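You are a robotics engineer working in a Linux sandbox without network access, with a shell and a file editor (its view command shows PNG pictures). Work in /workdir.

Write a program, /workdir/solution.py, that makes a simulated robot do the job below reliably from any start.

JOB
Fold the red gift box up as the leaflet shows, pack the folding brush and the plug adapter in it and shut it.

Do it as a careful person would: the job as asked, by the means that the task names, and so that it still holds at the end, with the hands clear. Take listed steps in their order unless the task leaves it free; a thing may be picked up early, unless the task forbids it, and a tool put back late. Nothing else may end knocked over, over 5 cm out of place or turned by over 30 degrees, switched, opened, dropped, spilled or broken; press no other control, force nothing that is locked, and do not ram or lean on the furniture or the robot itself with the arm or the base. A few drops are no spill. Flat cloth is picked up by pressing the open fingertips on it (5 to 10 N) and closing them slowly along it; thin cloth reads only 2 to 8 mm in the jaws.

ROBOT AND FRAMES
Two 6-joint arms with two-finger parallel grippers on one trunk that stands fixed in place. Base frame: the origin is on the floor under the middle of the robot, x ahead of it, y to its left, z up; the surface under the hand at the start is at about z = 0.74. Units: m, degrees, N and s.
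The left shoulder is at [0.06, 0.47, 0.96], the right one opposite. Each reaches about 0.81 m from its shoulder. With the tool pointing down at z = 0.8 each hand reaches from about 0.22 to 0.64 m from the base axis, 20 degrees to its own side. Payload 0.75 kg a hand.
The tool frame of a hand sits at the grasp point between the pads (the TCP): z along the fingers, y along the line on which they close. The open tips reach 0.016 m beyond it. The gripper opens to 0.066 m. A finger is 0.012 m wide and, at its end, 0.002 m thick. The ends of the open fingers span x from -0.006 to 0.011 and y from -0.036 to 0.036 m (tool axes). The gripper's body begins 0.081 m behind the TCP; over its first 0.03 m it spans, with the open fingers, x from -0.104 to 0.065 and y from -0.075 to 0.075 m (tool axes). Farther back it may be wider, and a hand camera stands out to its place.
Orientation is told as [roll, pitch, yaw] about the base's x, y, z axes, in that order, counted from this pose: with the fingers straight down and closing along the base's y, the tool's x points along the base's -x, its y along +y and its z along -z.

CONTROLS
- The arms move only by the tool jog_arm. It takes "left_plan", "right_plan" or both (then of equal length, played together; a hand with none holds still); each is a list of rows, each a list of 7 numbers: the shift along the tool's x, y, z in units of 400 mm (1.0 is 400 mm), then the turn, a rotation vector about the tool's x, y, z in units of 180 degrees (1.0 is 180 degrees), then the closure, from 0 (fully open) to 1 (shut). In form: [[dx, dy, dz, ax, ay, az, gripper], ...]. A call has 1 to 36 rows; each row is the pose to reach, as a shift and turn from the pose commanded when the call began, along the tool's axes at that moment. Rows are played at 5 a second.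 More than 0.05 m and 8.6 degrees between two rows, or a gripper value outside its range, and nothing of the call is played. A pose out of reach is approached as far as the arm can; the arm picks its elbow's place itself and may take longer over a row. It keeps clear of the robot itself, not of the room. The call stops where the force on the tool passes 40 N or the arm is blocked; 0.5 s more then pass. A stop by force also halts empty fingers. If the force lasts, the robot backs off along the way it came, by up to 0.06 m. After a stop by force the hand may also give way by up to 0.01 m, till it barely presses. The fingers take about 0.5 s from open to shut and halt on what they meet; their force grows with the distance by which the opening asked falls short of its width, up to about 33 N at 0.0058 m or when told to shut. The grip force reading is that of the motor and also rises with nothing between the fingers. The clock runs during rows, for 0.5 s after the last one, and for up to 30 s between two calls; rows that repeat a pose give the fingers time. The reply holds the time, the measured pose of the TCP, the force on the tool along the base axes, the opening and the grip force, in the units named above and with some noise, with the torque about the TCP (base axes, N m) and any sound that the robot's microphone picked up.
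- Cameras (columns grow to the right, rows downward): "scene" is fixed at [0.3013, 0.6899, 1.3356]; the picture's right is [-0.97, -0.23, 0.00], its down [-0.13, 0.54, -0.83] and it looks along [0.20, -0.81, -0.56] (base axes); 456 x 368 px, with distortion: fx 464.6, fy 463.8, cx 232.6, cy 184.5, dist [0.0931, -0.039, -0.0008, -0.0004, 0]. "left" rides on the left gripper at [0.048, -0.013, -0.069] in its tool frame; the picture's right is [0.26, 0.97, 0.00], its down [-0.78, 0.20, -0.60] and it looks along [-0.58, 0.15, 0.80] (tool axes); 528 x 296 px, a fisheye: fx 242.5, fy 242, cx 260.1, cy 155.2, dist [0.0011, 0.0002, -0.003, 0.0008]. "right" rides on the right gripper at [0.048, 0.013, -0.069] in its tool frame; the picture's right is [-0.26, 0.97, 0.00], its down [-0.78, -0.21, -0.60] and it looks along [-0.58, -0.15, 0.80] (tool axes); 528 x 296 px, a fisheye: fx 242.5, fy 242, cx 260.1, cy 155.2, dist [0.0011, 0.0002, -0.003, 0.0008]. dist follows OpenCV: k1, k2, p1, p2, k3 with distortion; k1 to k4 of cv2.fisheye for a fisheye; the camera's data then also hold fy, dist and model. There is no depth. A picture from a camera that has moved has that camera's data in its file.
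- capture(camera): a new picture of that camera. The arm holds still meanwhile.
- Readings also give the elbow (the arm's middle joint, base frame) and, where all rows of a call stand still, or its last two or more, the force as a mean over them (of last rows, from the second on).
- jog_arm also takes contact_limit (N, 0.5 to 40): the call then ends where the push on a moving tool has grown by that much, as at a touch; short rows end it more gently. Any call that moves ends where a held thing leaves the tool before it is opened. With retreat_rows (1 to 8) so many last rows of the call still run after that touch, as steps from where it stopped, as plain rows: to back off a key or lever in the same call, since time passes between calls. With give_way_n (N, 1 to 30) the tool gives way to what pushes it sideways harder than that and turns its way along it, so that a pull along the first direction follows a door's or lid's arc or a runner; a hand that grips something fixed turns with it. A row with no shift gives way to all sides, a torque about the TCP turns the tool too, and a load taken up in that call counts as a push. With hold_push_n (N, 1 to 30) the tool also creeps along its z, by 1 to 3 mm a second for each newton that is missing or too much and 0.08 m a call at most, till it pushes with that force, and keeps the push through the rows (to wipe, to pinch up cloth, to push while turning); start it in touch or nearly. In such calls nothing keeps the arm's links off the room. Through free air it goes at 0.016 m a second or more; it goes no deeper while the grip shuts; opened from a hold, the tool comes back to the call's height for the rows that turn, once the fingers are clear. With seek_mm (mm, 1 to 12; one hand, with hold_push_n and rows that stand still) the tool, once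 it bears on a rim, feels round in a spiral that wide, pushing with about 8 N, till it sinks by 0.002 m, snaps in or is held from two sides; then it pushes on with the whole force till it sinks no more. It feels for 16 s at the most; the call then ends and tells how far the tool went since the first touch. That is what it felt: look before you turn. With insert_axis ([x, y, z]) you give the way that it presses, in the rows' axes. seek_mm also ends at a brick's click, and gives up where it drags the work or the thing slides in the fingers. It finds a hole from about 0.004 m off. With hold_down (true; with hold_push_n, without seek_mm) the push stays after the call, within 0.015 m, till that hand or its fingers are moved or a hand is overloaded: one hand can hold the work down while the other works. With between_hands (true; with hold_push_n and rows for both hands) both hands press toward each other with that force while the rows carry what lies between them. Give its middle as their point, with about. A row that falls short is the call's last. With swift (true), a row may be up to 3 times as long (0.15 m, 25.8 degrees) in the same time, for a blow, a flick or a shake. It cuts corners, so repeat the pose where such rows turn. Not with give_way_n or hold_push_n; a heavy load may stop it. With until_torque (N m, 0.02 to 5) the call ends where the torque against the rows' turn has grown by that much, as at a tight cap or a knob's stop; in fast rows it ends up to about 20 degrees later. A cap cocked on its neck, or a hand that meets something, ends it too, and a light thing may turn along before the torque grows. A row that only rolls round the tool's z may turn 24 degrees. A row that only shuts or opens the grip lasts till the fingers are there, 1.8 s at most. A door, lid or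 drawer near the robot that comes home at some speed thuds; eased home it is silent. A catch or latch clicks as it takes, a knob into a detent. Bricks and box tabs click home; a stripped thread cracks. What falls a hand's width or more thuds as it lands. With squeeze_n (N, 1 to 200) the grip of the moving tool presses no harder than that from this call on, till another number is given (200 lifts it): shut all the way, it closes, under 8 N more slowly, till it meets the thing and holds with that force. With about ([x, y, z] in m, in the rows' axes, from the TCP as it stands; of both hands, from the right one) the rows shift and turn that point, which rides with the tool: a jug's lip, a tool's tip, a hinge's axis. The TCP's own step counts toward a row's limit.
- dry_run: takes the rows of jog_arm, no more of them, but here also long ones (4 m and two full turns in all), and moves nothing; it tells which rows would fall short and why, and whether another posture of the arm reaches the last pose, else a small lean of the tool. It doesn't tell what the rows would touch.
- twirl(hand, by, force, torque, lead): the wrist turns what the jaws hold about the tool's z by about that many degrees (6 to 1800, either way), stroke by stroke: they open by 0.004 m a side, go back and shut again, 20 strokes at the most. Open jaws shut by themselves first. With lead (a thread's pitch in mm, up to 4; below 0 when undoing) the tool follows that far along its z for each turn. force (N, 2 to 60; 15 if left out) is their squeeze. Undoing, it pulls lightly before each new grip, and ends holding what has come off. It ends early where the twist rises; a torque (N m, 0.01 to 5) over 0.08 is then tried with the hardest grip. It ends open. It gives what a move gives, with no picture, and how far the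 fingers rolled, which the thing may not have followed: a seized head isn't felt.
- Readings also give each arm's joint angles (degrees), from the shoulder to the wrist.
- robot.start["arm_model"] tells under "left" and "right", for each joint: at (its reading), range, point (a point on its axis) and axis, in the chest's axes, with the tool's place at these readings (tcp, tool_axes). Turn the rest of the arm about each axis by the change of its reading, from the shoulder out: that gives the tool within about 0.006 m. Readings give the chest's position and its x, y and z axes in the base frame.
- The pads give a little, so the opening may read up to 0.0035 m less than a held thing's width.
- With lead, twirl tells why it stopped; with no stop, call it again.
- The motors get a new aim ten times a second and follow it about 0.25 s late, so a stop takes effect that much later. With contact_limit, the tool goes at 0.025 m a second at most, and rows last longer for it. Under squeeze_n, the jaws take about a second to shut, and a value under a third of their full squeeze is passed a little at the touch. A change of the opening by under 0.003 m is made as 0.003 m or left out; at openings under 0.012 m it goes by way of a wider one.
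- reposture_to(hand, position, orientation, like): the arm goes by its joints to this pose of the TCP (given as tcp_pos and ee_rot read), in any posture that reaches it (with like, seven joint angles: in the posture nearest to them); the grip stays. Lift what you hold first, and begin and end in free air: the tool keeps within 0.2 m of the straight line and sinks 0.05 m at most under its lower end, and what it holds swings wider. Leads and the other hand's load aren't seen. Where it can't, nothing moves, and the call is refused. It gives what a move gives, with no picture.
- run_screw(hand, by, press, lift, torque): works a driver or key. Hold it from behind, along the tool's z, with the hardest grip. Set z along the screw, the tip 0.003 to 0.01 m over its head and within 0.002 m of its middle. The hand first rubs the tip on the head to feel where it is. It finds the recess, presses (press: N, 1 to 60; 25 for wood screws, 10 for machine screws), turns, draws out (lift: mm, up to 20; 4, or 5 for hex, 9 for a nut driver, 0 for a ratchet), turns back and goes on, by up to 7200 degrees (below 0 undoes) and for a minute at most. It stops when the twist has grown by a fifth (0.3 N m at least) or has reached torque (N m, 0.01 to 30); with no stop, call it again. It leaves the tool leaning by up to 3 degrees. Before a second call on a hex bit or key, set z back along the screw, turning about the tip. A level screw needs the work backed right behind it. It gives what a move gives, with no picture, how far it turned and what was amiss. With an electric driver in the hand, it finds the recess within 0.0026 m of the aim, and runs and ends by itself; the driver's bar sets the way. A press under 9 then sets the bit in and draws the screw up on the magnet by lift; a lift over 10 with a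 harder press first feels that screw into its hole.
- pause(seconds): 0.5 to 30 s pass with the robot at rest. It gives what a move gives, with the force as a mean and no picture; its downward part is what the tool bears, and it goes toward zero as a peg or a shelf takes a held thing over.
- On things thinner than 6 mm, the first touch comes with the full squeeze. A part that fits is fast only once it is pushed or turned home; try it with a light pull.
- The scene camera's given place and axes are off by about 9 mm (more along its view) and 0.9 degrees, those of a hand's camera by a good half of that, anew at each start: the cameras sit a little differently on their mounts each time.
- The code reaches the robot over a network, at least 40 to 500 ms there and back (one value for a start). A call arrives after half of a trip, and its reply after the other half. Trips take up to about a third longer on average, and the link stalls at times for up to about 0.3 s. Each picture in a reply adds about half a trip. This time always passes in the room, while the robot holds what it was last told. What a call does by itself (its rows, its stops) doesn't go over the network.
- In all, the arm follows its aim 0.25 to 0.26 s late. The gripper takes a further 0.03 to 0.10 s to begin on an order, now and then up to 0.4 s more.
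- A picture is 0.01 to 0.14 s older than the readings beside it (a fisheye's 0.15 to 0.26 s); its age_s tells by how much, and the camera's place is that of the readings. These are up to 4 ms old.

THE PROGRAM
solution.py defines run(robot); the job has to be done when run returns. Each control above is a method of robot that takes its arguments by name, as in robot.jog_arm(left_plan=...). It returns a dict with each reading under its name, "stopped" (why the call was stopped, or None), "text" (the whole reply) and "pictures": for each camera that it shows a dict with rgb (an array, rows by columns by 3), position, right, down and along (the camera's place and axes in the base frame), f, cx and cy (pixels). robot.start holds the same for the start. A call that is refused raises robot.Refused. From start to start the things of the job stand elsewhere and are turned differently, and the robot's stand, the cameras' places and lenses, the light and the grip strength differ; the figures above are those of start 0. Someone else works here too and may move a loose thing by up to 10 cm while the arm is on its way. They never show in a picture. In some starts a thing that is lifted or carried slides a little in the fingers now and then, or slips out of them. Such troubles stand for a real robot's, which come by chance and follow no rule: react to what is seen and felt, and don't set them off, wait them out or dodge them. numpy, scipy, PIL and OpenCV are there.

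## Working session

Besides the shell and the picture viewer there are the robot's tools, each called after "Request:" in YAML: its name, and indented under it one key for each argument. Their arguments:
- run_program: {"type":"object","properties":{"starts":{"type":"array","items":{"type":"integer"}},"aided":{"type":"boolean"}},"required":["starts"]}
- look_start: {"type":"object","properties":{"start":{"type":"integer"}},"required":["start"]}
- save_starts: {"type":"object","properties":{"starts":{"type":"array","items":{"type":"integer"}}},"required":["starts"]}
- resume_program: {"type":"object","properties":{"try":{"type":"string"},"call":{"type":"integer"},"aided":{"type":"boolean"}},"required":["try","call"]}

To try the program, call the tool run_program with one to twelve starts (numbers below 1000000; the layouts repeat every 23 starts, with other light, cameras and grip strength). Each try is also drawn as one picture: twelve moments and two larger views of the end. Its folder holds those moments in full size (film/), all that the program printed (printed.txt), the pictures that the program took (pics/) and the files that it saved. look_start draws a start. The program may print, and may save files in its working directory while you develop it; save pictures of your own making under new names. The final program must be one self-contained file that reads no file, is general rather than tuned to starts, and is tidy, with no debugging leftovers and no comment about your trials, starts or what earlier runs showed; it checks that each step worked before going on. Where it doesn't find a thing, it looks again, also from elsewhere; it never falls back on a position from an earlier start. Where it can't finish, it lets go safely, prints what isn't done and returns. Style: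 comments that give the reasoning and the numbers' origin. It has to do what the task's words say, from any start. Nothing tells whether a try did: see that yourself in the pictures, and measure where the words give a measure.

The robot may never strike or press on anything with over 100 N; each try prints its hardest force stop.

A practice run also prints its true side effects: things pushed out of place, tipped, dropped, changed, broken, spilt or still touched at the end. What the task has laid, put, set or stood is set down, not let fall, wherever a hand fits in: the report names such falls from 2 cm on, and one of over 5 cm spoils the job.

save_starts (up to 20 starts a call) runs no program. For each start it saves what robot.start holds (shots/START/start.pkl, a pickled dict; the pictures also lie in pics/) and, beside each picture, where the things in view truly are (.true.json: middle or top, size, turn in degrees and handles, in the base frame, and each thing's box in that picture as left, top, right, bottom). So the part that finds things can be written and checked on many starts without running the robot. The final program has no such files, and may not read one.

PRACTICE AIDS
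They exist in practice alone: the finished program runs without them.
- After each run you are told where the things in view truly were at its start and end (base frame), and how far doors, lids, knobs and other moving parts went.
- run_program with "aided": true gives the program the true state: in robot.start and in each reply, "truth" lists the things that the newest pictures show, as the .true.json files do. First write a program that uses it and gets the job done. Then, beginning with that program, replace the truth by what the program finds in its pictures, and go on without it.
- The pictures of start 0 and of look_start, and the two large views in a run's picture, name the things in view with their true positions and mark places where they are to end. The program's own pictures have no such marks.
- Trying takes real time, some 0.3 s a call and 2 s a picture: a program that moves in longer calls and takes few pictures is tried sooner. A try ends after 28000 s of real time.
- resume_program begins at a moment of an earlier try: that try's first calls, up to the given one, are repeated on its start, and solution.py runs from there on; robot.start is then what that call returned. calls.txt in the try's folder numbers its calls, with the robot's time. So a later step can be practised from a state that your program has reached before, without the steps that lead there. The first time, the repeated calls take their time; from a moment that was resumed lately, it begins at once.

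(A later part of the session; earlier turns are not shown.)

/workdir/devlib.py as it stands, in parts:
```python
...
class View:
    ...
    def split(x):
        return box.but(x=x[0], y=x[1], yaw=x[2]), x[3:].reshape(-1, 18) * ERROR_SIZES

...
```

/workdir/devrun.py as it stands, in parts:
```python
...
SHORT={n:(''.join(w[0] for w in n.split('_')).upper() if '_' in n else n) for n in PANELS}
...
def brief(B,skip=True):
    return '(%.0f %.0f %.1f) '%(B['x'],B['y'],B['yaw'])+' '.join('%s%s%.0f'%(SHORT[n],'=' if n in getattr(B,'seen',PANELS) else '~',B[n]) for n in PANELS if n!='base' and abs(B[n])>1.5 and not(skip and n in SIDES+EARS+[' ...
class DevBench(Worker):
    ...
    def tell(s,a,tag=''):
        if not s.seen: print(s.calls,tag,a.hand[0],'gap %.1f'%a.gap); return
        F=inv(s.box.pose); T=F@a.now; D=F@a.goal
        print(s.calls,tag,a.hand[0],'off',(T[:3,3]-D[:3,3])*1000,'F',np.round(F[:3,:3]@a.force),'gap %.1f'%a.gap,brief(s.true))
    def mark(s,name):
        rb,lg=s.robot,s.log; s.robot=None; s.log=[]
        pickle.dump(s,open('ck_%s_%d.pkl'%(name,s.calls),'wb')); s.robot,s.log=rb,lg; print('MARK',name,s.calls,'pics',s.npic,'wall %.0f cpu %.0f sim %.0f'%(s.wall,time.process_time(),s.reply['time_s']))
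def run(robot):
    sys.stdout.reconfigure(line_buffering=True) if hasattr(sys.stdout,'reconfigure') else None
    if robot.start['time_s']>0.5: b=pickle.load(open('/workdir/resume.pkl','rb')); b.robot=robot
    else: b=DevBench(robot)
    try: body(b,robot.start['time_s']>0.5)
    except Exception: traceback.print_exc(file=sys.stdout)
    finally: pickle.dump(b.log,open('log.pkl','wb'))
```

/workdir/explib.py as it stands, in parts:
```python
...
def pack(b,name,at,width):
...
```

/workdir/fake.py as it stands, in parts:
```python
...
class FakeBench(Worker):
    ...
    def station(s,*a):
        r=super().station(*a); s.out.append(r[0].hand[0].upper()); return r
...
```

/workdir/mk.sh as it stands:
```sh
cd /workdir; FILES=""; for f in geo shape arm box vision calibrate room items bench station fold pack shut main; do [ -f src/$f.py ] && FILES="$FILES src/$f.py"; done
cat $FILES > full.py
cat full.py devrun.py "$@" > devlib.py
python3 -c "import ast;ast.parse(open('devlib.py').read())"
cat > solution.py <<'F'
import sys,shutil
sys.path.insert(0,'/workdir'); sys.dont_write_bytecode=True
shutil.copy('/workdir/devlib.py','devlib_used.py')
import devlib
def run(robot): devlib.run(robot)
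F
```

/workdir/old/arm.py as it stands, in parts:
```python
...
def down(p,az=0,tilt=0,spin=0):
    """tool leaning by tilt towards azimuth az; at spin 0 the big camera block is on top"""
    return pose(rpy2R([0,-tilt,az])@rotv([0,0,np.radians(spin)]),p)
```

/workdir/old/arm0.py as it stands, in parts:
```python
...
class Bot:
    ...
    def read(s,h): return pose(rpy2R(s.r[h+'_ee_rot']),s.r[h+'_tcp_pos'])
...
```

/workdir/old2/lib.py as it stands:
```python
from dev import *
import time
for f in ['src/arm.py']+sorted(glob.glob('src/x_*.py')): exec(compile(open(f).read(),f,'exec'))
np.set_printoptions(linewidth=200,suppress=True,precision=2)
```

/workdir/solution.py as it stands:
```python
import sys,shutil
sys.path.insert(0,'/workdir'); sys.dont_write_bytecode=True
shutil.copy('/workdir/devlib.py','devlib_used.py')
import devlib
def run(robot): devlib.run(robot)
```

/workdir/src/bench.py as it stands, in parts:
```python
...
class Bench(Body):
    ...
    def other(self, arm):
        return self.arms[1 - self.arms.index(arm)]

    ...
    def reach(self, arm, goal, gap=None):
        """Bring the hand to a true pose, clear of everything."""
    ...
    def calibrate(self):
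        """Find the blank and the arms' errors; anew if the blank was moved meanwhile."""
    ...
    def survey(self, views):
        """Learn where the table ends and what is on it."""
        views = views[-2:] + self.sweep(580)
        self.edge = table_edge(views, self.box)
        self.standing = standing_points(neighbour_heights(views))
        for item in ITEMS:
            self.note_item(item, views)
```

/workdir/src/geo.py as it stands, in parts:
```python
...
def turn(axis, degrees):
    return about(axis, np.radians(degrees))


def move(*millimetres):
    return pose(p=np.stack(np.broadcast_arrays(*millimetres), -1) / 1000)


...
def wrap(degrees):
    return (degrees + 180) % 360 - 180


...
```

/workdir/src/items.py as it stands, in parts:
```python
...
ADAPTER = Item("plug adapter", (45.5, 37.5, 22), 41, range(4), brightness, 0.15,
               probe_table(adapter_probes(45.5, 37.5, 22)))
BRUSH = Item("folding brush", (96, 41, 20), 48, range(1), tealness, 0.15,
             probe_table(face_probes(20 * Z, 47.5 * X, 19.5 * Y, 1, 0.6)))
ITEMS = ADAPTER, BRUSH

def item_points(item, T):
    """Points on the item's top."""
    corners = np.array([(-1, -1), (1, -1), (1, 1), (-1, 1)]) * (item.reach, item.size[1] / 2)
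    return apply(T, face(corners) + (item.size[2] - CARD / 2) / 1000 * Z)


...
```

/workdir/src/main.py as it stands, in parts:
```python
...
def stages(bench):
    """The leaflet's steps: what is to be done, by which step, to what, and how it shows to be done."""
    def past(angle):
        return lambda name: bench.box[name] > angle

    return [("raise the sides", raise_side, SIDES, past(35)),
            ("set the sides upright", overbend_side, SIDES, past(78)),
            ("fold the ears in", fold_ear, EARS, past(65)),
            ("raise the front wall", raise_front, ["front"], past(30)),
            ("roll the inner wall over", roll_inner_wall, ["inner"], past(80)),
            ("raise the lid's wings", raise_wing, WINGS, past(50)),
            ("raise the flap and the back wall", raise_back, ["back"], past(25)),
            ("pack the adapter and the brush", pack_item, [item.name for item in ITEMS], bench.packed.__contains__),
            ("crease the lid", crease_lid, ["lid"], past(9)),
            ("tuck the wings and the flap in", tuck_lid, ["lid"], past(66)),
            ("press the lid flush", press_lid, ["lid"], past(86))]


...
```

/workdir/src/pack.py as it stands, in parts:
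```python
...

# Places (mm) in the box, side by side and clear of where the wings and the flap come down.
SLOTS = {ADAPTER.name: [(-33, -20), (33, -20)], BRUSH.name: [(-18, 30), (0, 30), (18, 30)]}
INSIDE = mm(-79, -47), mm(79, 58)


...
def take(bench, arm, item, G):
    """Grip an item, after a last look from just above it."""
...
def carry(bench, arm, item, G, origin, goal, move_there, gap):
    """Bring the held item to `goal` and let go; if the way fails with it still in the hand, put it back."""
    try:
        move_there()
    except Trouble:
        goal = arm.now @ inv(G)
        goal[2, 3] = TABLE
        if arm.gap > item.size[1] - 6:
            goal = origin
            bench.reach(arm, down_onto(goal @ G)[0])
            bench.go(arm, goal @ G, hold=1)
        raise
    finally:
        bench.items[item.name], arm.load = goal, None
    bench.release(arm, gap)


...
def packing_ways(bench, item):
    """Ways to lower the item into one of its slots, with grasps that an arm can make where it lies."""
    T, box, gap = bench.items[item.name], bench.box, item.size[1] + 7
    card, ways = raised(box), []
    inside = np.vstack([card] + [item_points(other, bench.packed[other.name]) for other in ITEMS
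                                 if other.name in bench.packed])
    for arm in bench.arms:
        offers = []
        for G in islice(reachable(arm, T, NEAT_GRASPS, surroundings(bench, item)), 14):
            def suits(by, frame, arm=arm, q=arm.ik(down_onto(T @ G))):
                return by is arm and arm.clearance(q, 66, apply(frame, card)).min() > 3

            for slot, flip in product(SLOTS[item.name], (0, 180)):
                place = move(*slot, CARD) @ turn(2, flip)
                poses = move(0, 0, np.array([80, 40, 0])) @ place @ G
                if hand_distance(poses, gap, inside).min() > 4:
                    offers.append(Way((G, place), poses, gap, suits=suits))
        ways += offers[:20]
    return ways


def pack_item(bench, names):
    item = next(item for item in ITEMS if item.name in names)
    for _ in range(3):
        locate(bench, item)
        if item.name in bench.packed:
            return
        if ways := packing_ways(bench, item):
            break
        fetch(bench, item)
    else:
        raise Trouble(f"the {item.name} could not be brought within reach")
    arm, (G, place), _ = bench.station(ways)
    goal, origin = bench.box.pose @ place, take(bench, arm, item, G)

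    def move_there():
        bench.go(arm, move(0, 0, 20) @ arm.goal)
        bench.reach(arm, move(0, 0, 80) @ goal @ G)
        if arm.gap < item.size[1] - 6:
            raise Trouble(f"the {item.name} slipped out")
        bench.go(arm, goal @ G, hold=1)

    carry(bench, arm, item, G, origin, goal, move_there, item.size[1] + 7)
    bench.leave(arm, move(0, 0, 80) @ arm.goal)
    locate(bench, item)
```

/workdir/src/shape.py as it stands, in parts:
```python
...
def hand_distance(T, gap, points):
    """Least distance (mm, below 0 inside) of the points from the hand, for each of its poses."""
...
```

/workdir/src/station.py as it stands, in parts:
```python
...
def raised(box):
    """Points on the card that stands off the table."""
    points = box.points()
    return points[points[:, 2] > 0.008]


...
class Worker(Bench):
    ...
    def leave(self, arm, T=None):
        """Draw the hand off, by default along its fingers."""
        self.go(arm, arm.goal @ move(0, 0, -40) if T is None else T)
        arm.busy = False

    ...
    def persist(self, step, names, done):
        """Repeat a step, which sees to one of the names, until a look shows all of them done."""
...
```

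```bash
cd /workdir && sed -n 705,812p runs/055_start8/devlib_used.py; sed -n 798,812p runs/056_start8/devlib_used.py; cat runs/056_start8/printed.txt | tail -20
```

```text
    b.go(a,T1,hold=2); b.tell(a,'carried'); b.go(a,T1,gap=26,hold=4,squeeze_n=200); b.go(a,move(0,0,70)@T1)
def thing(b,name):
    for t in b.things:
        if t['name']==name: return t
def item_frame(t):
    return pose(p=[t['centre'][0],t['centre'][1],TABLE])@turn(2,t['yaw']+(90 if 'adapter' in t['name'] else 0))
def grip(lean,roll,spin): return move(0,0,5)@turn(1,lean)@turn(0,roll)@turn(2,spin)@DOWN@move(-3,0,-16)
def pack(b,name,at,width):
    import itertools
    b.picture(); I=item_frame(thing(b,name)); B=b.true; out=[]
    card=card_points(B,[n for n in PANELS if n!='base'])
    for a,lean,roll,spin,flip in itertools.product(b.arms,range(-40,41,5),(-6,0,6),(0,180),(0,180)):
        G=grip(lean,roll,spin); T=I@G; P=B.F@move(*at,3)@turn(2,flip)@G
        s=min(a.slack(a.ik(np.array([T,move(0,0,40)@T]))),a.slack(a.ik(np.array([P,move(0,0,80)@P]))))
        if s<8: continue
        c=hand_distance(np.array([P,move(0,0,30)@P]),width+6,card).min()
        out.append((abs(lean)+2*abs(roll)-min(c,8)*5,c,s,a.hand,lean,roll,spin,flip,a,T,P))
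    out.sort(key=lambda x:x[0]); print([o[:8] for o in out[:3]]); a,T,P=out[0][-3:]
    reach(b,a,move(0,0,30)@T,66); b.go(a,T,hold=1); b.tell(a,'around'); shut(b,a,T,0,15); b.tell(a,'grip')
    b.go(a,move(0,0,40)@T); b.swing(a,a.ik(move(0,0,130)@T@move(0,0,-20))); b.swing(a,a.ik(move(0,0,130)@P)); b.sync(a,a.aim); b.tell(a,'over')
    b.go(a,move(0,0,1)@P,hold=1); b.tell(a,'down'); b.go(a,a.goal,gap=width+7,hold=4,squeeze_n=200); b.go(a,move(0,0,110)@P); b.picture(a)
    print(thing(b,name),apply(inv(b.true.F),thing(b,name)['centre'])*1000); away(b,a)
def recrease(b,a,goal=116):
    B=b.true; f0=B.v['flap']
    def P(f,spin): return pinch(B.copy(flap=f),'flap',(0,246.6+12),spin,z=(0,-1))
    k=best(a,lambda spin:np.array([P(f,spin) for f in np.linspace(f0,goal,8)]),spin=(1,-1))
    T=P(f0,**k); reach(b,a,T@move(0,0,-55),30); b.go(a,T); shut(b,a,T,0,10); b.tell(a,'pinched')
    b.go(a,*[P(f,**k) for f in np.linspace(f0,goal,14)],hold=25); b.tell(a,'bent')
    b.go(a,*[P(f,**k) for f in np.linspace(goal,68,7)]); b.go(a,a.goal,gap=30,hold=4,squeeze_n=200); b.go(a,a.goal@move(0,0,-55)); b.tell(a,'off')
def both(b,paths,gap=None,push=(0.,0.),step=.012,hold=0):
    b.together([(a,a.ik(np.array(p)),gap,f) for a,p,f in zip(b.arms,paths,push)],hold)
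def wingtip(B,k,d,w,off=0,tilt=50,spin=0):
    fr=B.frames()['wingR' if k>0 else 'wingL']; p=apply(fr,mm(k*(87+w),123.8+d,-off))
    return poke(None,p,tilt,B.v['yaw']+(180 if k>0 else 0),spin)
def recrease(b,a,goal=116):
    B=b.true; f0=B.v['flap']
    def P(f,spin,lean): return pinch(B.copy(flap=f),'flap',(-spin*lean*.8,246.6+14),spin,lean,z=(0,-1))
    k=best(a,lambda **k:np.array([P(f,**k) for f in np.linspace(f0,goal,8)]),spin=(1,-1),lean=(-20,0,20))
    T=P(f0,**k); print(apply(inv(B.F),T[:3,3])*1000,(inv(B.F)@T)[:3,2]); reach(b,a,T@move(0,0,-55),30); b.go(a,T); shut(b,a,T,0,10); b.tell(a,'pinched')
    b.go(a,*[P(f,**k) for f in np.linspace(f0,goal,14)],hold=25); b.tell(a,'bent')
    b.go(a,*[P(f,**k) for f in np.linspace(goal,68,7)]); b.go(a,a.goal,gap=30,hold=4,squeeze_n=200); b.go(a,a.goal@move(0,0,-55)); b.tell(a,'off')
def clamp(b,a,roll=35,x=0):
    B=b.true
    def P(spin,gap): return straddle(B.F@move(x,-63,50)@turn(2,-90),-roll,gap,spin=spin,at=(-gap*np.cos(np.radians(roll))/2-3,0,0))
    k=best(a,lambda spin:P(spin,24)[None],spin=(1,-1)); T=P(gap=24,**k)
    reach(b,a,T@move(0,0,-35),36); b.go(a,T); shut(b,a,T,1,8); b.tell(a,'clamped')
def corner_cup(B,back,lid,spin,phi=65,g=28,emin=40,emax=85,x=0):
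    beta=back+lid; e=np.clip(beta-90+phi/2,emin,emax); A=e-(beta-90)
    s=min(20,g*np.sin(np.radians(A))/np.sin(np.radians(phi)))
    p=apply(inv(B.F)@B.copy(back=back,lid=lid,flap=phi).frames()['flap'],mm(x,246.6+s,0))*1000
    return straddle(B.F@move(*p)@turn(2,90),e-90,g,spin=spin)
def wing_cup(B,k,back,lid,wing,spin,d=92,w=25,g=45,rho=36,off=0,top=158):
    fr=B.copy(back=back,lid=lid,wingR=wing,wingL=wing).frames()
    p=apply(inv(fr['lid'])@fr['wingR' if k>0 else 'wingL'],mm(k*(87+w),123.8+d,-off))*1000
    lam=np.clip(top-back-lid,0,55)
    # frame: x across the wing crease (outward), z the lid's outer normal
    H=fr['lid']@move(*p)@pose(np.array([[k,0,0],[0,-k,0],[0,0,-1]]).T)
    return H@turn(1,rho)@turn(0,k*lam)@turn(2,-90*spin)@DOWN@move(-3,-spin*g/2,-16)
def wingtip(B,k,back,lid,wing,d=88,w=27,off=0,tilt=72,az=15,spin=0):
    fr=B.copy(back=back,lid=lid,wingR=wing,wingL=wing).frames()['wingR' if k>0 else 'wingL']; p=apply(fr,mm(k*(87+w),123.8+d,-off))
    return pose(p=p)@turn(2,B.v['yaw']+(180+az if k>0 else -az))@turn(1,-tilt)@DOWN@turn(2,spin)@move(-3,0,-16)
def rewing(b,a,name,goal=121):
    B=b.true; f0=B.v[name]; k=1 if name=='wingR' else -1; card=card_points(B,[n for n in PANELS if n!=name]); out=[]
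    def P(f,spin,lean): return pinch(B.copy(**{name:f}),name,(k*(87+17),123.8+68),spin,lean,z=(-k,0))
    for spin in(1,-1):
        for lean in range(-40,41,10):
            T=np.array([P(f,spin,lean) for f in np.linspace(f0,goal,8)])
            out.append((round(float(a.slack(a.ik(T)))),round(float(hand_distance(T,8,card).min())),spin,lean))
    print(out); _,_,spin,lean=max(out,key=lambda o:min(o[0],3*o[1]))
    T=P(f0,spin,lean); reach(b,a,T@move(0,0,-50),26); b.go(a,T); shut(b,a,T,0,10); b.tell(a,'pinched')
    b.go(a,*[P(f,spin,lean) for f in np.linspace(f0,goal,12)],hold=25); b.tell(a,'bent')
    b.go(a,*[P(f,spin,lean) for f in np.linspace(goal,75,7)]); b.go(a,a.goal,gap=26,hold=4,squeeze_n=200); b.go(a,a.goal@move(0,0,-50)); b.tell(a,'off')
def crease_lid(b):
    L,R=b.arms; clamp(b,R,48); B=b.true
    keys=[(30,0),(41,0),(65,0),(88,0),(88,28),(70,58),(55,82),(40,106)]
    k=best(L,lambda spin:np.array([corner_cup(B,*q,spin) for q in keys]),spin=(1,-1))
    reach(b,L,corner_cup(B,*keys[0],**k),28)
    for k0,k1 in zip(keys,keys[1:]):
        b.go(L,*[corner_cup(B,*q,**k) for q in np.linspace(k0,k1,7)[1:]]); b.tell(L,str(k1))
    b.wait(5); b.tell(L,'held')
    b.go(L,*[corner_cup(B,*q,**k) for q in np.linspace(keys[-1],(45,45),9)[1:]]); b.go(L,L.goal@move(0,0,-40)); b.picture(); b.tell(L,'off')
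    away(b,L); b.go(R,R.goal,gap=40,hold=4,squeeze_n=200); b.go(R,R.goal@move(0,0,-40)); away(b,R); b.picture(); print(brief(b.true)); b.mark('lid')

def raise_back(b,k):
    L,R=b.arms
    B=b.true; G=L.now; H=hinge(B,'back')@move(0,0,-1.5); p=apply(inv(H),apply(G,mm(3,0,16)))
    def P(f,psi=0):
        tip=apply(H@turn(1,-f),p+mm(min(3,f/3),0,0)); T=H@turn(1,-psi)@inv(H)@G; T[:3,3]+=tip-apply(T,mm(3,0,16)); return T
    W=np.array([P(f) for f in (0,30,60,75,95)]+[P(30,35),P(30,50),move(0,0,70)@P(55)]); print('slack',L.slack(L.ik(W)))
    Th=find_hold(b,R,W,3,[(x,y) for x in(-30,0,30) for y in (10,25)])
    hold_at(b,R,Th)
    b.go(L,*[P(f) for f in np.linspace(0,94,30)],hold=25); b.tell(L,'raised')
    b.go(L,*[P(f) for f in np.linspace(94,55,10)],*[P(f,s) for f,s in np.linspace((55,0),(42,55),12)],hold=25); b.tell(L,'reflap')
    b.go(L,*[P(44,s) for s in np.linspace(55,15,6)]); b.go(L,L.goal,gap=40,hold=5,squeeze_n=200); b.go(L,L.goal@move(0,0,-70)); b.tell(L,'off')
    away(b,L); b.go(R,R.goal@move(0,0,-40)); away(b,R); b.picture(); print(brief(b.true)); b.mark('back')
def body(b,resumed):
    L,R=b.arms
    ratchet2(b,L,'wingL',(-87,202),50,goal=133); b.picture(L); b.mark('wingL')
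    away(b,L); carry(b,R,(.345,-.15,3)); away(b,R); b.picture()
    ratchet2(b,L,'wingR',(87,202),50,goal=133); b.picture(L); b.mark('wingR')
    away(b,L); carry(b,R,(.33,-.06,8)); away(b,R); b.picture()
    k=ratchet2(b,L,'flap',(0,246.6),48.4,keep=True); b.mark('flap')
    raise_back(b,k)
    pack(b,'plug adapter',(40,-20),38)
    pack(b,'folding brush',(-8,28),41)
    b.picture(); b.mark('packed')
    crease_lid(b)
    carry(b,R,(.37,-.02,90)); away(b,R); b.picture(); b.mark('turned')
    b.go(L,*[P(44,s) for s in np.linspace(48,15,6)]); b.go(L,L.goal,gap=40,hold=5,squeeze_n=200); b.go(L,L.goal@move(0,0,-70)); b.tell(L,'off')
    away(b,L); b.go(R,R.goal@move(0,0,-40)); away(b,R); b.picture(); print(brief(b.true)); b.mark('back')
def body(b,resumed):
    L,R=b.arms
    raise_back(b,None)
    pack(b,'plug adapter',(40,-20),38)
    pack(b,'folding brush',(-8,28),41)
    b.picture(); b.mark('packed')
    crease_lid(b)
    carry(b,R,(.37,-.02,90)); away(b,R); b.picture(); b.mark('turned')
461 down r tip [-10.1  28.8  12.6] off [0.9 1.3 2.2] 0.4 F [-4.8 -4.2  3.9] gap 38.6 (0.3334 -0.0556 8.2) front=90 rim=81 inner=98 back=42 flap~52 wingR=70 wingL=68
{'name': 'folding brush', 'centre': [0.325, -0.026, 0.753], 'size': [0.096, 0.041, 0.02], 'yaw': -172.0, 'tilt': 0, 'foot_top_z': [0.743, 0.763]} [-4.2 30.3 13. ]
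MARK packed 467
best [(34.721805784526666, {'spin': -1}), (34.456408753814245, {'spin': 1})]
473 clamped r tip [  2.7 -60.8  40.1] off [ 0.8  0.3 -1. ] 0.2 F [-2.7 -2.1  3.7] gap 26.4 (0.3345 -0.0540 7.9) front=90 rim=81 inner=98 back=40 flap=52 wingR=70 wingL=68 UP1,1
best [(19.914283522295438, {'spin': 1}), (-99.0, {'spin': -1})]
477 (41, 0) l tip [  1.9 206.9 128.5] off [-0.7 -0.1 -0.1] 0.3 F [ 0.1  1.3 -3.8] gap 28.3 (0.3347 -0.0536 7.9) front=90 rim=81 inner=98 back=43 flap=52 wingR=70 wingL=68 UP1,1
478 (65, 0) l tip [  3.  139.6 170.4] off [ 0.2 -0.1  0.1] 0.3 F [-3.   5.1  0.7] gap 28.6 (0.3347 -0.0538 7.9) front=90 rim=81 inner=98 back=65 lid=3 flap=52 wingR=70 wingL=68 UP1,1
479 (88, 0) l tip [  3.   64.8 180.8] off [ 0.6  0.6 -0.4] 0.3 F [-2.8  5.8  0.8] gap 28.6 (0.3350 -0.0536 7.8) front=90 rim=81 inner=98 back=86 lid=5 flap=52 wingR=70 wingL=68 UP1,1
480 (88, 28) l tip [  3.7   8.9 165.3] off [ 1.4 -0.3  2.2] 0.6 F [-2.6  6.4  2.1] gap 28.6 (0.3352 -0.0533 7.9) front=90 rim=81 inner=98 back=90 lid=27 flap=53 wingR=70 wingL=68 UP1,1
481 (70, 58) l tip [  3.7   2.3 152. ] off [ 1.3 -2.9  6.7] 1.3 F [-2.2  6.2  3. ] gap 28.8 (0.3350 -0.0522 7.8) front=90 rim=81 inner=98 back=85 lid=41 flap=66 wingR=70 wingL=68
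482 (55, 82) l tip [  3.7   1.1 136.8] off [ 1.2 -4.2 11.9] 1.6 F [-3.   7.6  5.7] gap 28.6 (0.3349 -0.0523 7.8) front=90 rim=81 inner=98 back=82 lid=47 flap=108 wingR=64 wingL=64
483 (40, 106) l tip [  3.6  -1.2 130.1] off [ 1.1 -7.6 30.7] 3.1 F [ 1.4 -2.3 22.9] gap 27.4 (0.3350 -0.0523 7.8) front=90 rim=81 inner=98 back=83 lid=49 flap=121 wingR=58 wingL=58
484 held l tip [  3.6  -5.6 124.8] off [  0.8 -11.4  25.3] 3.8 F [ 1.2 -4.6 17.8] gap 27.1 (0.3348 -0.0519 8.0) front=90 rim=81 inner=98 back=84 lid=52 flap=126 wingR=47 wingL=47
487 off l tip [  3.5 126.3 190.8] off [ 0.6 -0.6  1.2] 0.3 F [ 4.  -4.6 -2.7] gap 29.3 (0.3347 -0.0516 8.1) front=90 rim=81 inner=98 back=48 lid=29 flap=72 wingR=56 wingL=54
(0.3349 -0.0514 7.8) front=90 rim=81 inner=98 back~48 lid=29 flap=72 wingR=56 wingL~54
MARK lid 494
best [(42.247150700219265, {'spin': -1}), (40.20335375180674, {'spin': 1})]
501 carried r tip [  1.3 -63.8  24.3] off [-0.3  0.3 -0.7] 0.3 F [-9.5  8.1  0.8] gap 9.1 (0.3689 -0.0173 88.9) front=90 rim=82 inner=99 back=46 lid=28 flap~72 wingR=56 wingL=54
MARK turned 506
```

```bash
cd /workdir && python3 - <<'E'
p='src/pack.py'; s=open(p).read()
s=s.replace('''# Places (mm) in the box, side by side and clear of where the wings and the flap come down.
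SLOTS = {ADAPTER.name: [(-33, -20), (33, -20)], BRUSH.name: [(-18, 30), (0, 30), (18, 30)]}
INSIDE = mm(-79, -47), mm(79, 58)
''','''# The items lie side by side, clear of where the wings and the flap come down. The fingers
# widen upward: at the back they pass between the ears, and at the front they have to lean
# off the wall, so the adapter is set down on one edge.
SLOTS = {BRUSH.name: [move(0, 38, CARD)],
         ADAPTER.name: [move(x, -17, CARD + 2) @ turn(0, -8) for x in (-30, 30)]}
INSIDE = mm(-81, -47), mm(81, 66)
''')
s=s.replace('''    T, box, gap = bench.items[item.name], bench.box, item.size[1] + 7
    card, ways = raised(box), []
    inside = np.vstack([card] + [item_points(other, bench.packed[other.name]) for other in ITEMS
                                 if other.name in bench.packed])
''','''    T, gap, card, ways = bench.items[item.name], item.size[1] + 6, raised(bench.box), []
    packed = np.vstack([item_points(other, bench.packed[other.name]) for other in ITEMS
                        if other.name in bench.packed] + [card])
''')
s=s.replace('''                place = move(*slot, CARD) @ turn(2, flip)
                poses = move(0, 0, np.array([80, 40, 0])) @ place @ G
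                if hand_distance(poses, gap, inside).min() > 4:
                    offers.append(Way((G, place), poses, gap, suits=suits))
''','''                # The way down is nearer to the box's middle than the slot is.
                poses = move(0, -200 * slot[1, 3] * np.array([1, 1, 0]), [80, 30, 0]) @ slot @ turn(2, flip) @ G
                if hand_distance(poses, gap, card).min() > 3 and hand_distance(poses, gap, packed).min() > -3:
                    offers.append(Way((G, poses), poses, gap, suits=suits))
''')
s=s.replace('''    arm, (G, place), _ = bench.station(ways)
    goal, origin = bench.box.pose @ place, take(bench, arm, item, G)
''','''    arm, (G, poses), _ = bench.station(ways)
    poses, origin = bench.box.pose @ poses, take(bench, arm, item, G)
''').replace('''        bench.reach(arm, move(0, 0, 80) @ goal @ G)''','''        bench.reach(arm, poses[0])''').replace('''        bench.go(arm, goal @ G, hold=1)

    carry(bench, arm, item, G, origin, goal, move_there, item.size[1] + 7)
    bench.leave(arm, move(0, 0, 80) @ arm.goal)''','''        bench.go(arm, *poses[1:], hold=1)

    carry(bench, arm, item, G, origin, poses[-1] @ inv(G), move_there, item.size[1] + 6)
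    bench.leave(arm, move(0, 0, 80) @ arm.goal)''')
open(p,'w').write(s)
p='src/items.py'; s=open(p).read()
s=s.replace('ITEMS = ADAPTER, BRUSH','ITEMS = BRUSH, ADAPTER'); open(p,'w').write(s)
p='src/main.py'; s=open(p).read()
s=s.replace('pack the adapter and the brush','pack the brush and the adapter'); open(p,'w').write(s)
E
(python3 fake.py 8 0 1 & python3 fake.py 4 5 10; wait) 2>&1 | tail -40
```

```text
8 17s shifts 8 rows 2926 |rsiR(400,-170,-0)R|osiRpR|feaRRpR(355,-170,-0)R|rfrR|rin(355,-130,-0)Rpp|rwiL(325,-270,-20)R|rbap(250,-50,-20)pL|pitfetchRR|cli(265,-50,0)pLp|tli(358,28,62)(385,50,80)pL|pliL
4 17s shifts 7 rows 2204 |rsi(370,-110,40)R(340,-130,20)R|osiRR|feaRR(385,-130,20)pR(340,-50,20)pL|rfrR|rinRp|rwi(340,-130,20)L(325,-270,-20)R|rbap(250,-50,-20)pL|pitfetchFAIL the folding brush lies where no hand can take it @pack_item/fetch/fetch
5 11s shifts 5 rows 2171 |rsipLpL|osiLpL|feaLpLR(370,-110,30)R|rfr(385,-110,10)R|rin(385,-90,10)Rpp|rwiL(400,-90,0)L|rba(340,-10,-10)pL|pitfetchFAIL the folding brush lies where no hand can take it @pack_item/fetch/fetch
0 20s shifts 9 rows 3155 |rsiR(337,-35,13)p(370,30,40)pL|osiLpL|feaLRpL(310,10,10)pR|rfrR|rinRp|rwi(280,-50,-10)L(250,-190,-40)R|rba(250,-50,-20)pL|pitfetchLpR|cli(265,-50,0)pLp|tli(358,28,62)(385,50,80)pL|pliL
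10 17s shifts 8 rows 2999 |rsiR(415,-210,-10)pR|osiRpR|feaRRpRR|rfr(340,-170,-0)R|rinRp|rwi(340,-170,10)pL(325,-270,-20)pR|rbap(250,-50,-20)pL|pitfetchLpR|cli(265,-50,-0)pLp|tli(360,4,81)(370,10,90)pL|pliL
1 14s shifts 6 rows 2835 |rsiR(385,-50,-30)pR|osiRpR|feapLRR(310,-70,-40)R|rfr(340,-50,-30)R|rin(340,-30,-0)Rpp|rwiL(340,-30,-20)L|rbapL|pitRfetchLLOW-0/51|cliLp|tlip(382,45,74)L|pliL
```

```bash
cd /workdir && python3 - <<'E'
p='devrun.py'; s=open(p).read()
s=s.replace("    sys.stdout.reconfigure(line_buffering=True) if hasattr(sys.stdout,'reconfigure') else None\n","    sys.stdout=open('dev.txt','w',buffering=1)\n")
s=s.replace("def run(robot):","""    def diff(s):
        if not s.seen: return brief(s.box)
        B,T=s.box,s.true
        return brief(B)+' | err %.0f %.0f %.1f '%(B['x']-T['x'],B['y']-T['y'],wrap(B['yaw']-T['yaw']))+' '.join('%s%+.0f'%(SHORT[n],B[n]-T[n]) for n in T.seen if abs(B[n]-T[n])>3.5)+(' UP%.0f,%s'%(T.lift[0]*1000,T.lift[1]) if T.lift and (T.lift[0]>.0015 or (T.lift[1] or 0)>1) else '')
    def look(s):
        MM.clear()
        try: super().look()
        finally: print(s.calls,'look',' '.join(MM),s.diff())
    def glance(s,arm):
        MM.clear(); B=s.box
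        try: super().glance(arm)
        finally: print(s.calls,' glance',arm.hand[0],' '.join(MM),'%.1f %.1f %.1f'%tuple(s.box[k]-B[k] for k in('x','y','yaw')))
    def station(s,*a):
        r=super().station(*a); print(s.calls,'station',r[0].hand[0].upper(),r[1] if len(str(r[1]))<40 else ''); return r
    def shift_box(s,goal,sc):
        super().shift_box(goal,sc); print(s.calls,' shifted',s.diff())
    def grip(s,arm,*a,**k):
        g=super().grip(arm,*a,**k); s.tell(arm,'  grip'); return g
    def anchor(s,*a):
        B=s.box; super().anchor(*a); print(s.calls,'  anchor %.1f %.1f'%(s.box['x']-B['x'],s.box['y']-B['y']),s.diff().split('|')[-1])
MM=[]; _mm=mismatch
def mismatch(*a):
    r=_mm(*a); MM.append('%.3f'%r); return r
_fi=find_item
def find_item(*a):
    r=_fi(*a); print('   find',a[0].name[:4],'%.2f'%r[1],r[0][:2,3]*1000); return r
def chain(b,resumed,upto=99):
    if not resumed: b.survey(b.calibrate()); print(b.diff(),'edge %.3f'%b.edge); b.stage=0; b.mark('s0')
    for k,(what,step,names,done) in enumerate(stages(b)):
        if b.stage<=k<upto:
            print('==',k,what); b.persist(step,names,done); b.stage=k+1; b.mark('s%d'%(k+1))
def run(robot):""")
open(p,'w').write(s)
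E
cat > exp.py <<'E'
def body(b,resumed): chain(b,resumed)
E
sh mk.sh exp.py
```

```text
(no output)
```

Request:
run_program:
  starts: [8,1]
  aided: true

```text
start 8: the program ran to its end; ended at 1350 s after 599 calls; force stops 0; side effects: none; picture: runs/066_start8/film.png
truly, at the start (base frame, m): red gift box middle [0.355, -0.144, 0.741], turned 2.0 degrees; folding brush middle [0.575, -0.019, 0.75], turned 47.0 degrees; red gift box inside top [0.355, -0.142, 0.743], turned 2.0 degrees; plug adapter middle [0.59, -0.214, 0.751], turned -128.0 degrees; red gift box lid middle [0.348, 0.041, 0.741], turned to -0.0 degrees (shut 90.0, open 0.0); red gift box back wall middle [0.352, -0.049, 0.741], turned to -0.0 degrees (shut 90.0, open 0.0); red gift box lid flap middle [0.344, 0.126, 0.741], turned to -0.0 degrees (shut 90.0, open 0.0); red gift box right lid wing middle [0.456, 0.049, 0.741], turned to 0.0 degrees (shut 90.0, open 0.0); red gift box left lid wing middle [0.24, 0.04, 0.741], turned to 0.0 degrees (shut 90.0, open 0.0); red gift box right back ear middle [0.472, -0.047, 0.741], turned to 0.0 degrees (shut 90.0, open 0.0); red gift box left back ear middle [0.232, -0.056, 0.741], turned to 0.0 degrees (shut 90.0, open 0.0); short finger middle [0.465, 0.195, 0.76], turned -90.0 degrees; red gift box inner wall middle [0.362, -0.302, 0.741], turned to -0.0 degrees (shut 90.0, open 0.0); red gift box wall top middle [0.361, -0.271, 0.741], turned to -0.0 degrees (shut 90.0, open 0.0); red gift box front wall middle [0.359, -0.239, 0.741], turned to -0.0 degrees (shut 90.0, open 0.0); red gift box right side middle [0.475, -0.139, 0.741], turned to -0.0 degrees (shut 90.0, open 0.0)
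truly, at the end (base frame, m): red gift box middle [0.32, -0.148, 0.742], turned 16.0 degrees; folding brush middle [0.575, -0.019, 0.75], turned 47.0 degrees; red gift box inside top [0.319, -0.146, 0.743], turned 16.0 degrees; plug adapter middle [0.59, -0.214, 0.751], turned -128.0 degrees; red gift box left side middle [0.23, -0.175, 0.77], turned to 86.2 degrees (shut 90.0, open 0.0); red gift box left front ear middle [0.277, -0.229, 0.772], turned to 86.1 degrees (shut 90.0, open 0.0); red gift box inner wall middle [0.354, -0.263, 0.81], turned to 36.8 degrees (shut 90.0, open 0.0); red gift box left back ear middle [0.24, -0.104, 0.772], turned to 85.9 degrees (shut 90.0, open 0.0); red gift box lid flap middle [0.243, 0.111, 0.742], turned to 0.4 degrees (shut 90.0, open 0.0); red gift box wall top middle [0.352, -0.257, 0.78], turned to 4.3 degrees (shut 90.0, open 0.0); red gift box lid middle [0.267, 0.03, 0.741], turned to -0.0 degrees (shut 90.0, open 0.0); red gift box right lid wing middle [0.357, 0.059, 0.761], turned to 67.6 degrees (shut 90.0, open 0.0); red gift box left lid wing middle [0.163, 0.002, 0.742], turned to 1.4 degrees (shut 90.0, open 0.0); red gift box front wall middle [0.345, -0.233, 0.76], turned to 39.3 degrees (shut 90.0, open 0.0); red gift box right front ear middle [0.401, -0.191, 0.773], turned to 87.6 degrees (shut 90.0, open 0.0); red gift box back wall middle [0.293, -0.057, 0.742], turned to -0.0 degrees (shut 90.0, open 0.0)
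truly, parts that move: red gift box lid turns from 90 (shut) to 0 (open) degrees: -0 at the start, -0.2 to 0.2 on the way, -0 at the end; red gift box back wall turns from 90 (shut) to 0 (open) degrees: -0 at the start, -0.8 to 0.8 on the way, -0 at the end; red gift box lid flap turns from 90 (shut) to 0 (open) degrees: -0 at the start, -0 to 0.4 on the way, 0.4 at the end; red gift box right lid wing turns from 90 (shut) to 0 (open) degrees: 0 at the start, 0 to 117.6 on the way, 67.6 at the end; red gift box left lid wing turns from 90 (shut) to 0 (open) degrees: 0 at the start, 0 to 1.5 on the way, 1.4 at the end; red gift box right back ear turns from 90 (shut) to 0 (open) degrees: 0 at the start, -17.5 to 148.6 on the way, 85.4 at the end; red gift box left back ear turns from 90 (shut) to 0 (open) degrees: 0 at the start, -30.1 to 149.4 on the way, 85.9 at the end; red gift box inner wall turns from 90 (shut) to 0 (open) degrees: -0 at the start, -0.1 to 74.9 on the way, 36.8 at the end

start 1: the program ran to its end; ended at 886 s after 419 calls; force stops 0; side effects: none; picture: runs/066_start1/film.png
truly, at the start (base frame, m): red gift box middle [0.361, -0.077, 0.741], turned -28.0 degrees; folding brush middle [0.572, -0.182, 0.75], turned -164.0 degrees; red gift box inside top [0.362, -0.075, 0.743], turned -28.0 degrees; plug adapter middle [0.655, 0.159, 0.751], turned -44.0 degrees; lamp lens middle [0.487, 0.735, 0.753], turned -90.0 degrees; red gift box right front ear middle [0.424, -0.214, 0.741], turned to -0.0 degrees (shut 90.0, open 0.0); red gift box front wall middle [0.316, -0.161, 0.741], turned to -0.0 degrees (shut 90.0, open 0.0); red gift box wall top middle [0.302, -0.189, 0.741], turned to -0.0 degrees (shut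 90.0, open 0.0); red gift box inner wall middle [0.287, -0.217, 0.741], turned to -0.0 degrees (shut 90.0, open 0.0); heat dial middle [0.487, 0.796, 0.748], turned -50.0 degrees; air baffle middle [0.52, 0.635, 0.752], turned -90.0 degrees; medium roller middle [0.559, 0.734, 0.771], turned -90.0 degrees; small roller middle [0.487, 0.859, 0.771], turned -90.0 degrees; red gift box right side middle [0.467, -0.133, 0.741], turned to -0.0 degrees (shut 90.0, open 0.0); center button middle [0.5, 0.555, 0.749], turned -90.0 degrees; small roller middle [0.559, 0.796, 0.771], turned -90.0 degrees
truly, at the end (base frame, m): red gift box middle [0.355, -0.025, 0.741], turned -30.0 degrees; folding brush middle [0.572, -0.182, 0.75], turned -164.0 degrees; red gift box inside top [0.355, -0.023, 0.743], turned -30.0 degrees; plug adapter middle [0.655, 0.159, 0.751], turned -45.0 degrees; red gift box inner wall middle [0.299, -0.121, 0.816], turned to 42.2 degrees (shut 90.0, open 0.0); red gift box wall top middle [0.301, -0.118, 0.786], turned to -0.8 degrees (shut 90.0, open 0.0); red gift box left front ear middle [0.266, -0.048, 0.772], turned to 87.6 degrees (shut 90.0, open 0.0); red gift box right front ear middle [0.377, -0.112, 0.771], turned to 88.5 degrees (shut 90.0, open 0.0); red gift box front wall middle [0.311, -0.099, 0.763], turned to 47.3 degrees (shut 90.0, open 0.0); red gift box left back ear middle [0.331, 0.064, 0.772], turned to 85.9 degrees (shut 90.0, open 0.0); red gift box left side middle [0.273, 0.022, 0.77], turned to 85.1 degrees (shut 90.0, open 0.0); red gift box right side middle [0.435, -0.071, 0.77], turned to 87.4 degrees (shut 90.0, open 0.0); red gift box left lid wing middle [0.355, 0.192, 0.742], turned to 0.4 degrees (shut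 90.0, open 0.0); red gift box right back ear middle [0.442, 0.0, 0.771], turned to 86.2 degrees (shut 90.0, open 0.0); red gift box back wall middle [0.402, 0.058, 0.742], turned to 0.0 degrees (shut 90.0, open 0.0); red gift box lid middle [0.447, 0.136, 0.742], turned to -0.0 degrees (shut 90.0, open 0.0)
truly, parts that move: red gift box right front ear turns from 90 (shut) to 0 (open) degrees: -0 at the start, -31.6 to 151.8 on the way, 88.5 at the end; red gift box front wall turns from 90 (shut) to 0 (open) degrees: -0 at the start, -0.6 to 86.3 on the way, 47.3 at the end; red gift box wall top turns from 90 (shut) to 0 (open) degrees: -0 at the start, -2.4 to 10.6 on the way, -0.8 at the end; red gift box inner wall turns from 90 (shut) to 0 (open) degrees: -0 at the start, -0 to 125.7 on the way, 42.2 at the end; red gift box right side turns from 90 (shut) to 0 (open) degrees: -0 at the start, -0 to 149.7 on the way, 87.4 at the end; red gift box left front ear turns from 90 (shut) to 0 (open) degrees: -0 at the start, -22 to 150.5 on the way, 87.6 at the end; red gift box left side turns from 90 (shut) to 0 (open) degrees: -0 at the start, -0 to 146.1 on the way, 85.1 at the end; red gift box back wall turns from 90 (shut) to 0 (open) degrees: -0 at the start, -1.3 to 0.2 on the way, 0 at the end
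```

```bash
cd /workdir; cat runs/066_start8/dev.txt | cut -c1-220
```

```text
   find fold 0.66 [571.5 -23.5]
   find plug 0.52 [ 579.4 -212.8]
(354 -145 2.0)  | err -1 -1 -0.4  edge -0.356
MARK s0 109 pics 35 wall 75 cpu 20 sim 203
== 0 raise the sides
109 station R ('right_side', -1)
113  glance r 0.000 0.1 0.4 0.1
117   grip r off [ 1.2 -0.7 -0.6] F [9. 5. 7.] gap 60.2 (357 -144 2.4) 
122   grip r off [ 0.2 -2.9 -0.8] F [6. 3. 7.] gap 52.3 (346 -143 0.8) 
128   grip r off [-1.1 -4.3 -0.9] F [ 1. -1.  6.] gap 0.7 (327 -140 -1.5) 
Starting the step over: the fingers shut over the card.
137 look 0.002 0.002 (328 -141 -1.5)  | err -1 -1 -0.4 
137 station R ('right_side', -1)
141  glance r 0.000 0.4 1.3 0.1
145   grip r off [ 0.4 -0.7 -0.7] F [7. 5. 7.] gap 58.1 (328 -140 -1.2) 
151   grip r off [-1.1 -3.7 -0.7] F [2. 0. 5.] gap 0.0 (311 -139 -3.2) 
Starting the step over: the fingers shut over the card.
158 look 0.002 0.002 (310 -139 -3.4) RS=2 | err -2 -1 -0.5 
158 station R ('right_side', -1)
162  glance r 0.000 0.8 1.6 0.2
166   grip r off [ 0.5 -2.5 -0.5] F [4. 2. 6.] gap 54.5 (309 -140 -3.5) 
171   grip r off [-0.5 -2.1 -0.6] F [6. 5. 7.] gap 49.9 (306 -140 -3.8) RS=23
178   grip r off [-8.7 -0.7 -0.7] F [-4. -2.  7.] gap 3.4 (308 -143 -2.9) RS=83
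188 look 0.012 0.012 (303 -142 -3.6) RS=52 | err -1 -0 -0.4 
191  glance r 0.001 0.5 -1.3 0.0
195   grip r off [-1.   0.3  3.2] F [2. 2. 1.] gap 13.2 (282 -136 -4.3) RS=60
198  shifted (400 -170 -0.0) RS=53 | err 19 -8 -0.0 
198 station R ('left_side', 1)
202  glance r 0.009 0.0 0.0 0.0
Starting the step over: the box is not where it was.
210 look 0.002 0.002 (380 -163 -0.6) RS=53 | err -1 -1 -0.5 
213  glance r 0.001 -0.1 -1.3 0.1
217   grip r off [-1.5  1.6  3.3] F [2. 2. 2.] gap 11.5 (361 -158 -0.5) RS=65
220  shifted (400 -170 -0.0) RS=53 | err -4 -9 -0.2 
222 station R ('left_side', 1)
226  glance r 0.008 2.0 10.0 -0.4
230   grip r off [-1.3 -0.3 -0.5] F [-4. -3. 15.] gap 56.9 (402 -161 0.2) RS=54
235   grip r off [-1.9 -1.1 -0.7] F [-4. -2. 16.] gap 50.2 (403 -161 -0.4) RS=53 LS=25
241   grip r off [ 6.6 -0.4 -0.5] F [ 3.  1. 11.] gap 3.1 (403 -160 0.0) RS=53 LS=84
251 look 0.002 0.002 (407 -161 -0.5) RS=52 LS=54 | err -2 -1 -0.5 
MARK s1 251 pics 52 wall 218 cpu 26 sim 527
== 1 set the sides upright
253 station R ('left_side', 1)
256  glance l 0.000 0.1 -0.6 -0.0
272 look 0.003 0.003 (415 -161 1.4) RS=52 LS=86 LFE=-14 LBE=-12 | err -1 -1 -0.5 
272 station R ('right_side', 1)
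275  glance l 0.000 1.2 0.7 0.0
291 look 0.003 0.003 (406 -161 -0.6) RS=84 RFE=-4 RBE=-5 LS=85 LFE=-14 LBE=-11 | err -1 -1 -0.4 
MARK s2 291 pics 58 wall 256 cpu 29 sim 617
== 2 fold the ears in
291 station R ('right_front_ear', 1)
294  glance l 0.000 0.3 0.6 -0.2
300   grip r off [ 0.6  0.3 -0. ] F [2. 1. 3.] gap 2.4 (408 -160 -0.2) RS=84 RFE=-4 RBE=-4 LFE~-12 LBE=-12
312 look 0.003 0.003 (406 -160 -0.6) RS=84 RBE=-4 LS=85 LFE=-14 LBE=-11 | err -1 -1 -0.4 
312 station R ('left_front_ear', 1)
315  glance l 0.000 -0.2 0.4 -0.3
321   grip r off [-0.7 -1.9 -1.4] F [0. 0. 4.] gap 2.4 (407 -160 -0.4) RS~84 RBE=-4 LS=83 LFE=-15 LBE=-12
333 look 0.002 0.002 (406 -160 -0.7) RS=85 RBE=-4 LS=85 LBE=-11 | err -1 -1 -0.2 
335 station R ('left_back_ear', -1)
338  glance l 0.000 0.1 0.0 0.2
344   grip r off [-1.  -0.1 -1.5] F [1. 0. 2.] gap 2.4 (407 -159 -0.3) RS~84 RBE=-4 LS=84 LBE=-12
356 look 0.004 0.004 (406 -160 -0.5) RS=85 RBE=-4 LS=85 | err -1 -1 -0.3 
359  glance r 0.001 -0.9 -0.2 0.0
361   grip r off [0.2 0.6 1.1] F [ 7.  5. -2.] gap 2.2 (405 -158 -0.2) RBE=-4
364  shifted (355 -170 -0.0) RS=85 RBE=-4 LS=85 | err -1 -0 0.1 
364 station R ('right_back_ear', -1)
367  glance l 0.000 -0.9 -0.2 -0.4
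375   grip r off [-0.1 -0.2 -1.3] F [-0. -1.  2.] gap 2.9 (357 -170 -0.1) RBE=-3
387 look 0.004 0.004 (356 -170 -0.2) RS=85 | err -1 -1 -0.5 
MARK s3 387 pics 71 wall 358 cpu 35 sim 845
== 3 raise the front wall
387 station R -1
391  glance r 0.000 -0.6 0.5 0.1
393   anchor 0.0 15.0  err -2 -1 -0.5 
398   grip r off [-0.6 -0.8 -0.7] F [-1. -1. 11.] gap 62.9 (357 -155 0.3) RS=85
403   grip r off [ 0.2 -1.5 -0.7] F [-3. -3. 15.] gap 55.9 (357 -152 0.9) rim=3 inner=18 RS=85
410   grip r off [-0.5  6.  -0.8] F [-1.  2. 12.] gap 6.0 (359 -149 0.4) rim=13 inner=71 RS=85
410   anchor -0.0 -0.2  err -4 -6 -0.5 inner-71 rim+32
428 look 0.003 0.003 (358 -148 0.3) front=47 rim=-14 inner=55 RS=84 | err -1 -0 -0.5 inner+20 rim-18
MARK s4 428 pics 74 wall 404 cpu 37 sim 945
== 4 roll the inner wall over
428 station R -1
432  glance l 0.047 -0.5 0.0 -0.0
455   grip r off [ 2.1 13.3 14.4] F [-0.  5. 12.] gap 15.4 (366 -110 1.0) front=62 rim=5 inner=17 RS=84 RBE=86
467 look 0.032 0.032 (364 -109 0.4) front=37 RS=85 | err -1 -0 -0.4 inner+61 rim+167
MARK s5 467 pics 77 wall 438 cpu 39 sim 1021
== 5 raise the lid's wings
467 station L ('right_wing', 1)
471  glance l 0.000 -0.6 -1.5 0.0
475   grip l off [ 0.   0.8 -1.3] F [ 2. -1.  6.] gap 56.9 (366 -109 0.6) front~38 rim~5 inner~38 RS=84 RBE=86
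481   grip l off [ 1.7  4.9 -1.2] F [ 7. -4.  7.] gap 42.5 (362 -110 2.3) front~38 rim~5 inner~38 RS=84 RBE=86
486   grip l off [ 0.2  5.3 -1.5] F [ 4. -1.  7.] gap 40.1 (356 -113 4.9) front~38 rim~5 inner~38 RS=84 RBE=86
493   grip l off [-0.2  4.3 -1.4] F [1. 1. 5.] gap 0.0 (350 -122 7.3) front~38 rim~5 inner~38 RS=84 RBE=86
Starting the step over: the fingers shut over the card.
500 look 0.032 0.032 (349 -123 6.7) front=38 RS=85 RW=-2 | err -1 -1 -0.3 inner+75 rim+168
500 station L ('right_wing', 1)
504  glance l 0.000 -1.2 -0.7 -0.3
508   grip l off [-0.7 -0.4 -1.6] F [ 6. -6.  7.] gap 57.1 (351 -121 6.8) front~39 rim~5 inner~37 RS=84 RBE=86
513   grip l off [ 3.   4.3 -1.3] F [ 5. -3.  6.] gap 48.5 (349 -122 8.0) front~39 rim~5 inner~37 RS=84 RBE=86 RW=2
518   grip l off [ 1.9  4.4 -1.5] F [ 5. -4.  8.] gap 45.1 (343 -127 10.0) front~39 rim~5 inner~37 RS=84 RBE=86 RW=2
524   grip l off [ 0.1  4.2 -1.4] F [ 2. -1.  6.] gap 0.0 (341 -132 12.0) front~39 rim~5 inner~37 RS=84 RBE=86
Starting the step over: the fingers shut over the card.
533 look 0.045 0.045 0.009 0.009 (340 -133 11.7) front=54 RS=84 RW=-2 | err -1 -0 -0.5 inner+76 rim+259 front+15
533 station L ('right_wing', 1)
537  glance l 0.000 -1.1 -1.3 -0.2
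541   grip l off [-0.8  0.9 -1.5] F [ 4. -6.  6.] gap 55.7 (341 -131 12.3) front~39 rim~4 inner~37 RS=84 RBE=86
546   grip l off [ 2.9  3.7 -1.5] F [ 4. -4.  6.] gap 46.8 (337 -133 12.6) front~39 rim~4 inner~37 RS=84 RBE=86 RW=3
551   grip l off [ 2.5  4.2 -1.3] F [ 4. -4.  6.] gap 43.9 (333 -139 14.8) front~39 rim~4 inner~37 RS=84 RBE=86 RW=3
557   grip l off [ 0.8  3.7 -1.3] F [ 3. -2.  6.] gap 0.5 (325 -146 17.1) front~39 rim~4 inner~37 RS=84 RBE=86
Starting the step over: the fingers shut over the card.
564 look 0.017 0.017 (322 -148 16.3) front=54 RS=82 | err -2 -1 -1.0 inner+76 rim+259 front+15
564 station L ('right_wing', 1)
568  glance l 0.000 0.2 -0.2 0.2
572   grip l off [ 0.6  0.6 -1.5] F [ 3. -5.  7.] gap 56.6 (327 -146 16.9) front~39 rim~4 inner~37 RS=84 RBE=86 RW=4
577   grip l off [ 4.4  2.9 -1.4] F [ 4. -4.  5.] gap 47.3 (324 -150 17.4) front~39 rim~4 inner~37 RS=84 RBE=86 RW=6
582   grip l off [ 3.9  3.7 -1.4] F [ 4. -3.  6.] gap 42.7 (317 -152 17.9) front~39 rim~4 inner~37 RS=84 RBE=86 RW=24
588   grip l off [-9.7  1.6 -1.6] F [-2. -1.  6.] gap 3.6 (312 -149 16.3) front~39 rim~4 inner~37 RS=84 RBE=86 RW=82
599 look 0.025 0.025 (318 -150 15.5) front=55 RS=83 RBE=86 RW=73 | err -2 -1 -1.0 inner+76 rim+260 RW+5 front+15
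Traceback (most recent call last):
  File "/workdir/devlib.py", line 2171, in run
    try: body(b,robot.start['time_s']>0.5)
         ~~~~^^^^^^^^^^^^^^^^^^^^^^^^^^^^^
  File "/workdir/devlib.py", line 2174, in body
    def body(b,resumed): chain(b,resumed)
                         ~~~~~^^^^^^^^^^^
  File "/workdir/devlib.py", line 2166, in chain
    print('==',k,what); b.persist(step,names,done); b.stage=k+1; b.mark('s%d'%(k+1))
                        ~~~~~~~~~^^^^^^^^^^^^^^^^^
  File "/workdir/devlib.py", line 1464, in persist
    step(self, todo)
    ~~~~^^^^^^^^^^^^
  File "/workdir/devlib.py", line 1555, in raise_wing
    stand_up(bench, names, 133)
    ~~~~~~~~^^^^^^^^^^^^^^^^^^^
  File "/workdir/devlib.py", line 1536, in stand_up
    arm, (name, spin), _ = bench.station([Way((name, spin), ratchet_poses(name, spin), 66)
                           ~~~~~~~~~~~~~^^^^^^^^^^^^^^^^^^^^^^^^^^^^^^^^^^^^^^^^^^^^^^^^^^
  File "/workdir/devlib.py", line 2149, in station
    r=super().station(*a); print(s.calls,'station',r[0].hand[0].upper(),r[1] if len(str(r[1]))<40 else ''); return r
  File "/workdir/devlib.py", line 1394, in station
    self.shift_box(self.better_place(options, scenery), scenery)
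    ~~~~~~~~~~~~~~^^^^^^^^^^^^^^^^^^^^^^^^^^^^^^^^^^^^^^^^^^^^^^
  File "/workdir/devlib.py", line 2151, in shift_box
    super().shift_box(goal,sc); print(s.calls,' shifted',s.diff())
    ~~~~~~~~~~~~~~~~~^^^^^^^^^
  File "/workdir/devlib.py", line 1354, in shift_box
    for grips in (wall_grips(self.box), holds(self.box, [(0, 0), (0, 185)][:1 + (not self.box["back"])], 66, (12,))):
                  ~~~~~~~~~~^^^^^^^^^^
  File "/workdir/devlib.py", line 1260, in wall_grips
    for name, spin in product(SIDES + ["front"] * (box["inner"] > 80), (1, -1)):
                                      ~~~~~~~~~~^~~~~~~~~~~~~~~~~~~~~
TypeError: can't multiply sequence by non-int of type 'numpy.bool'
```

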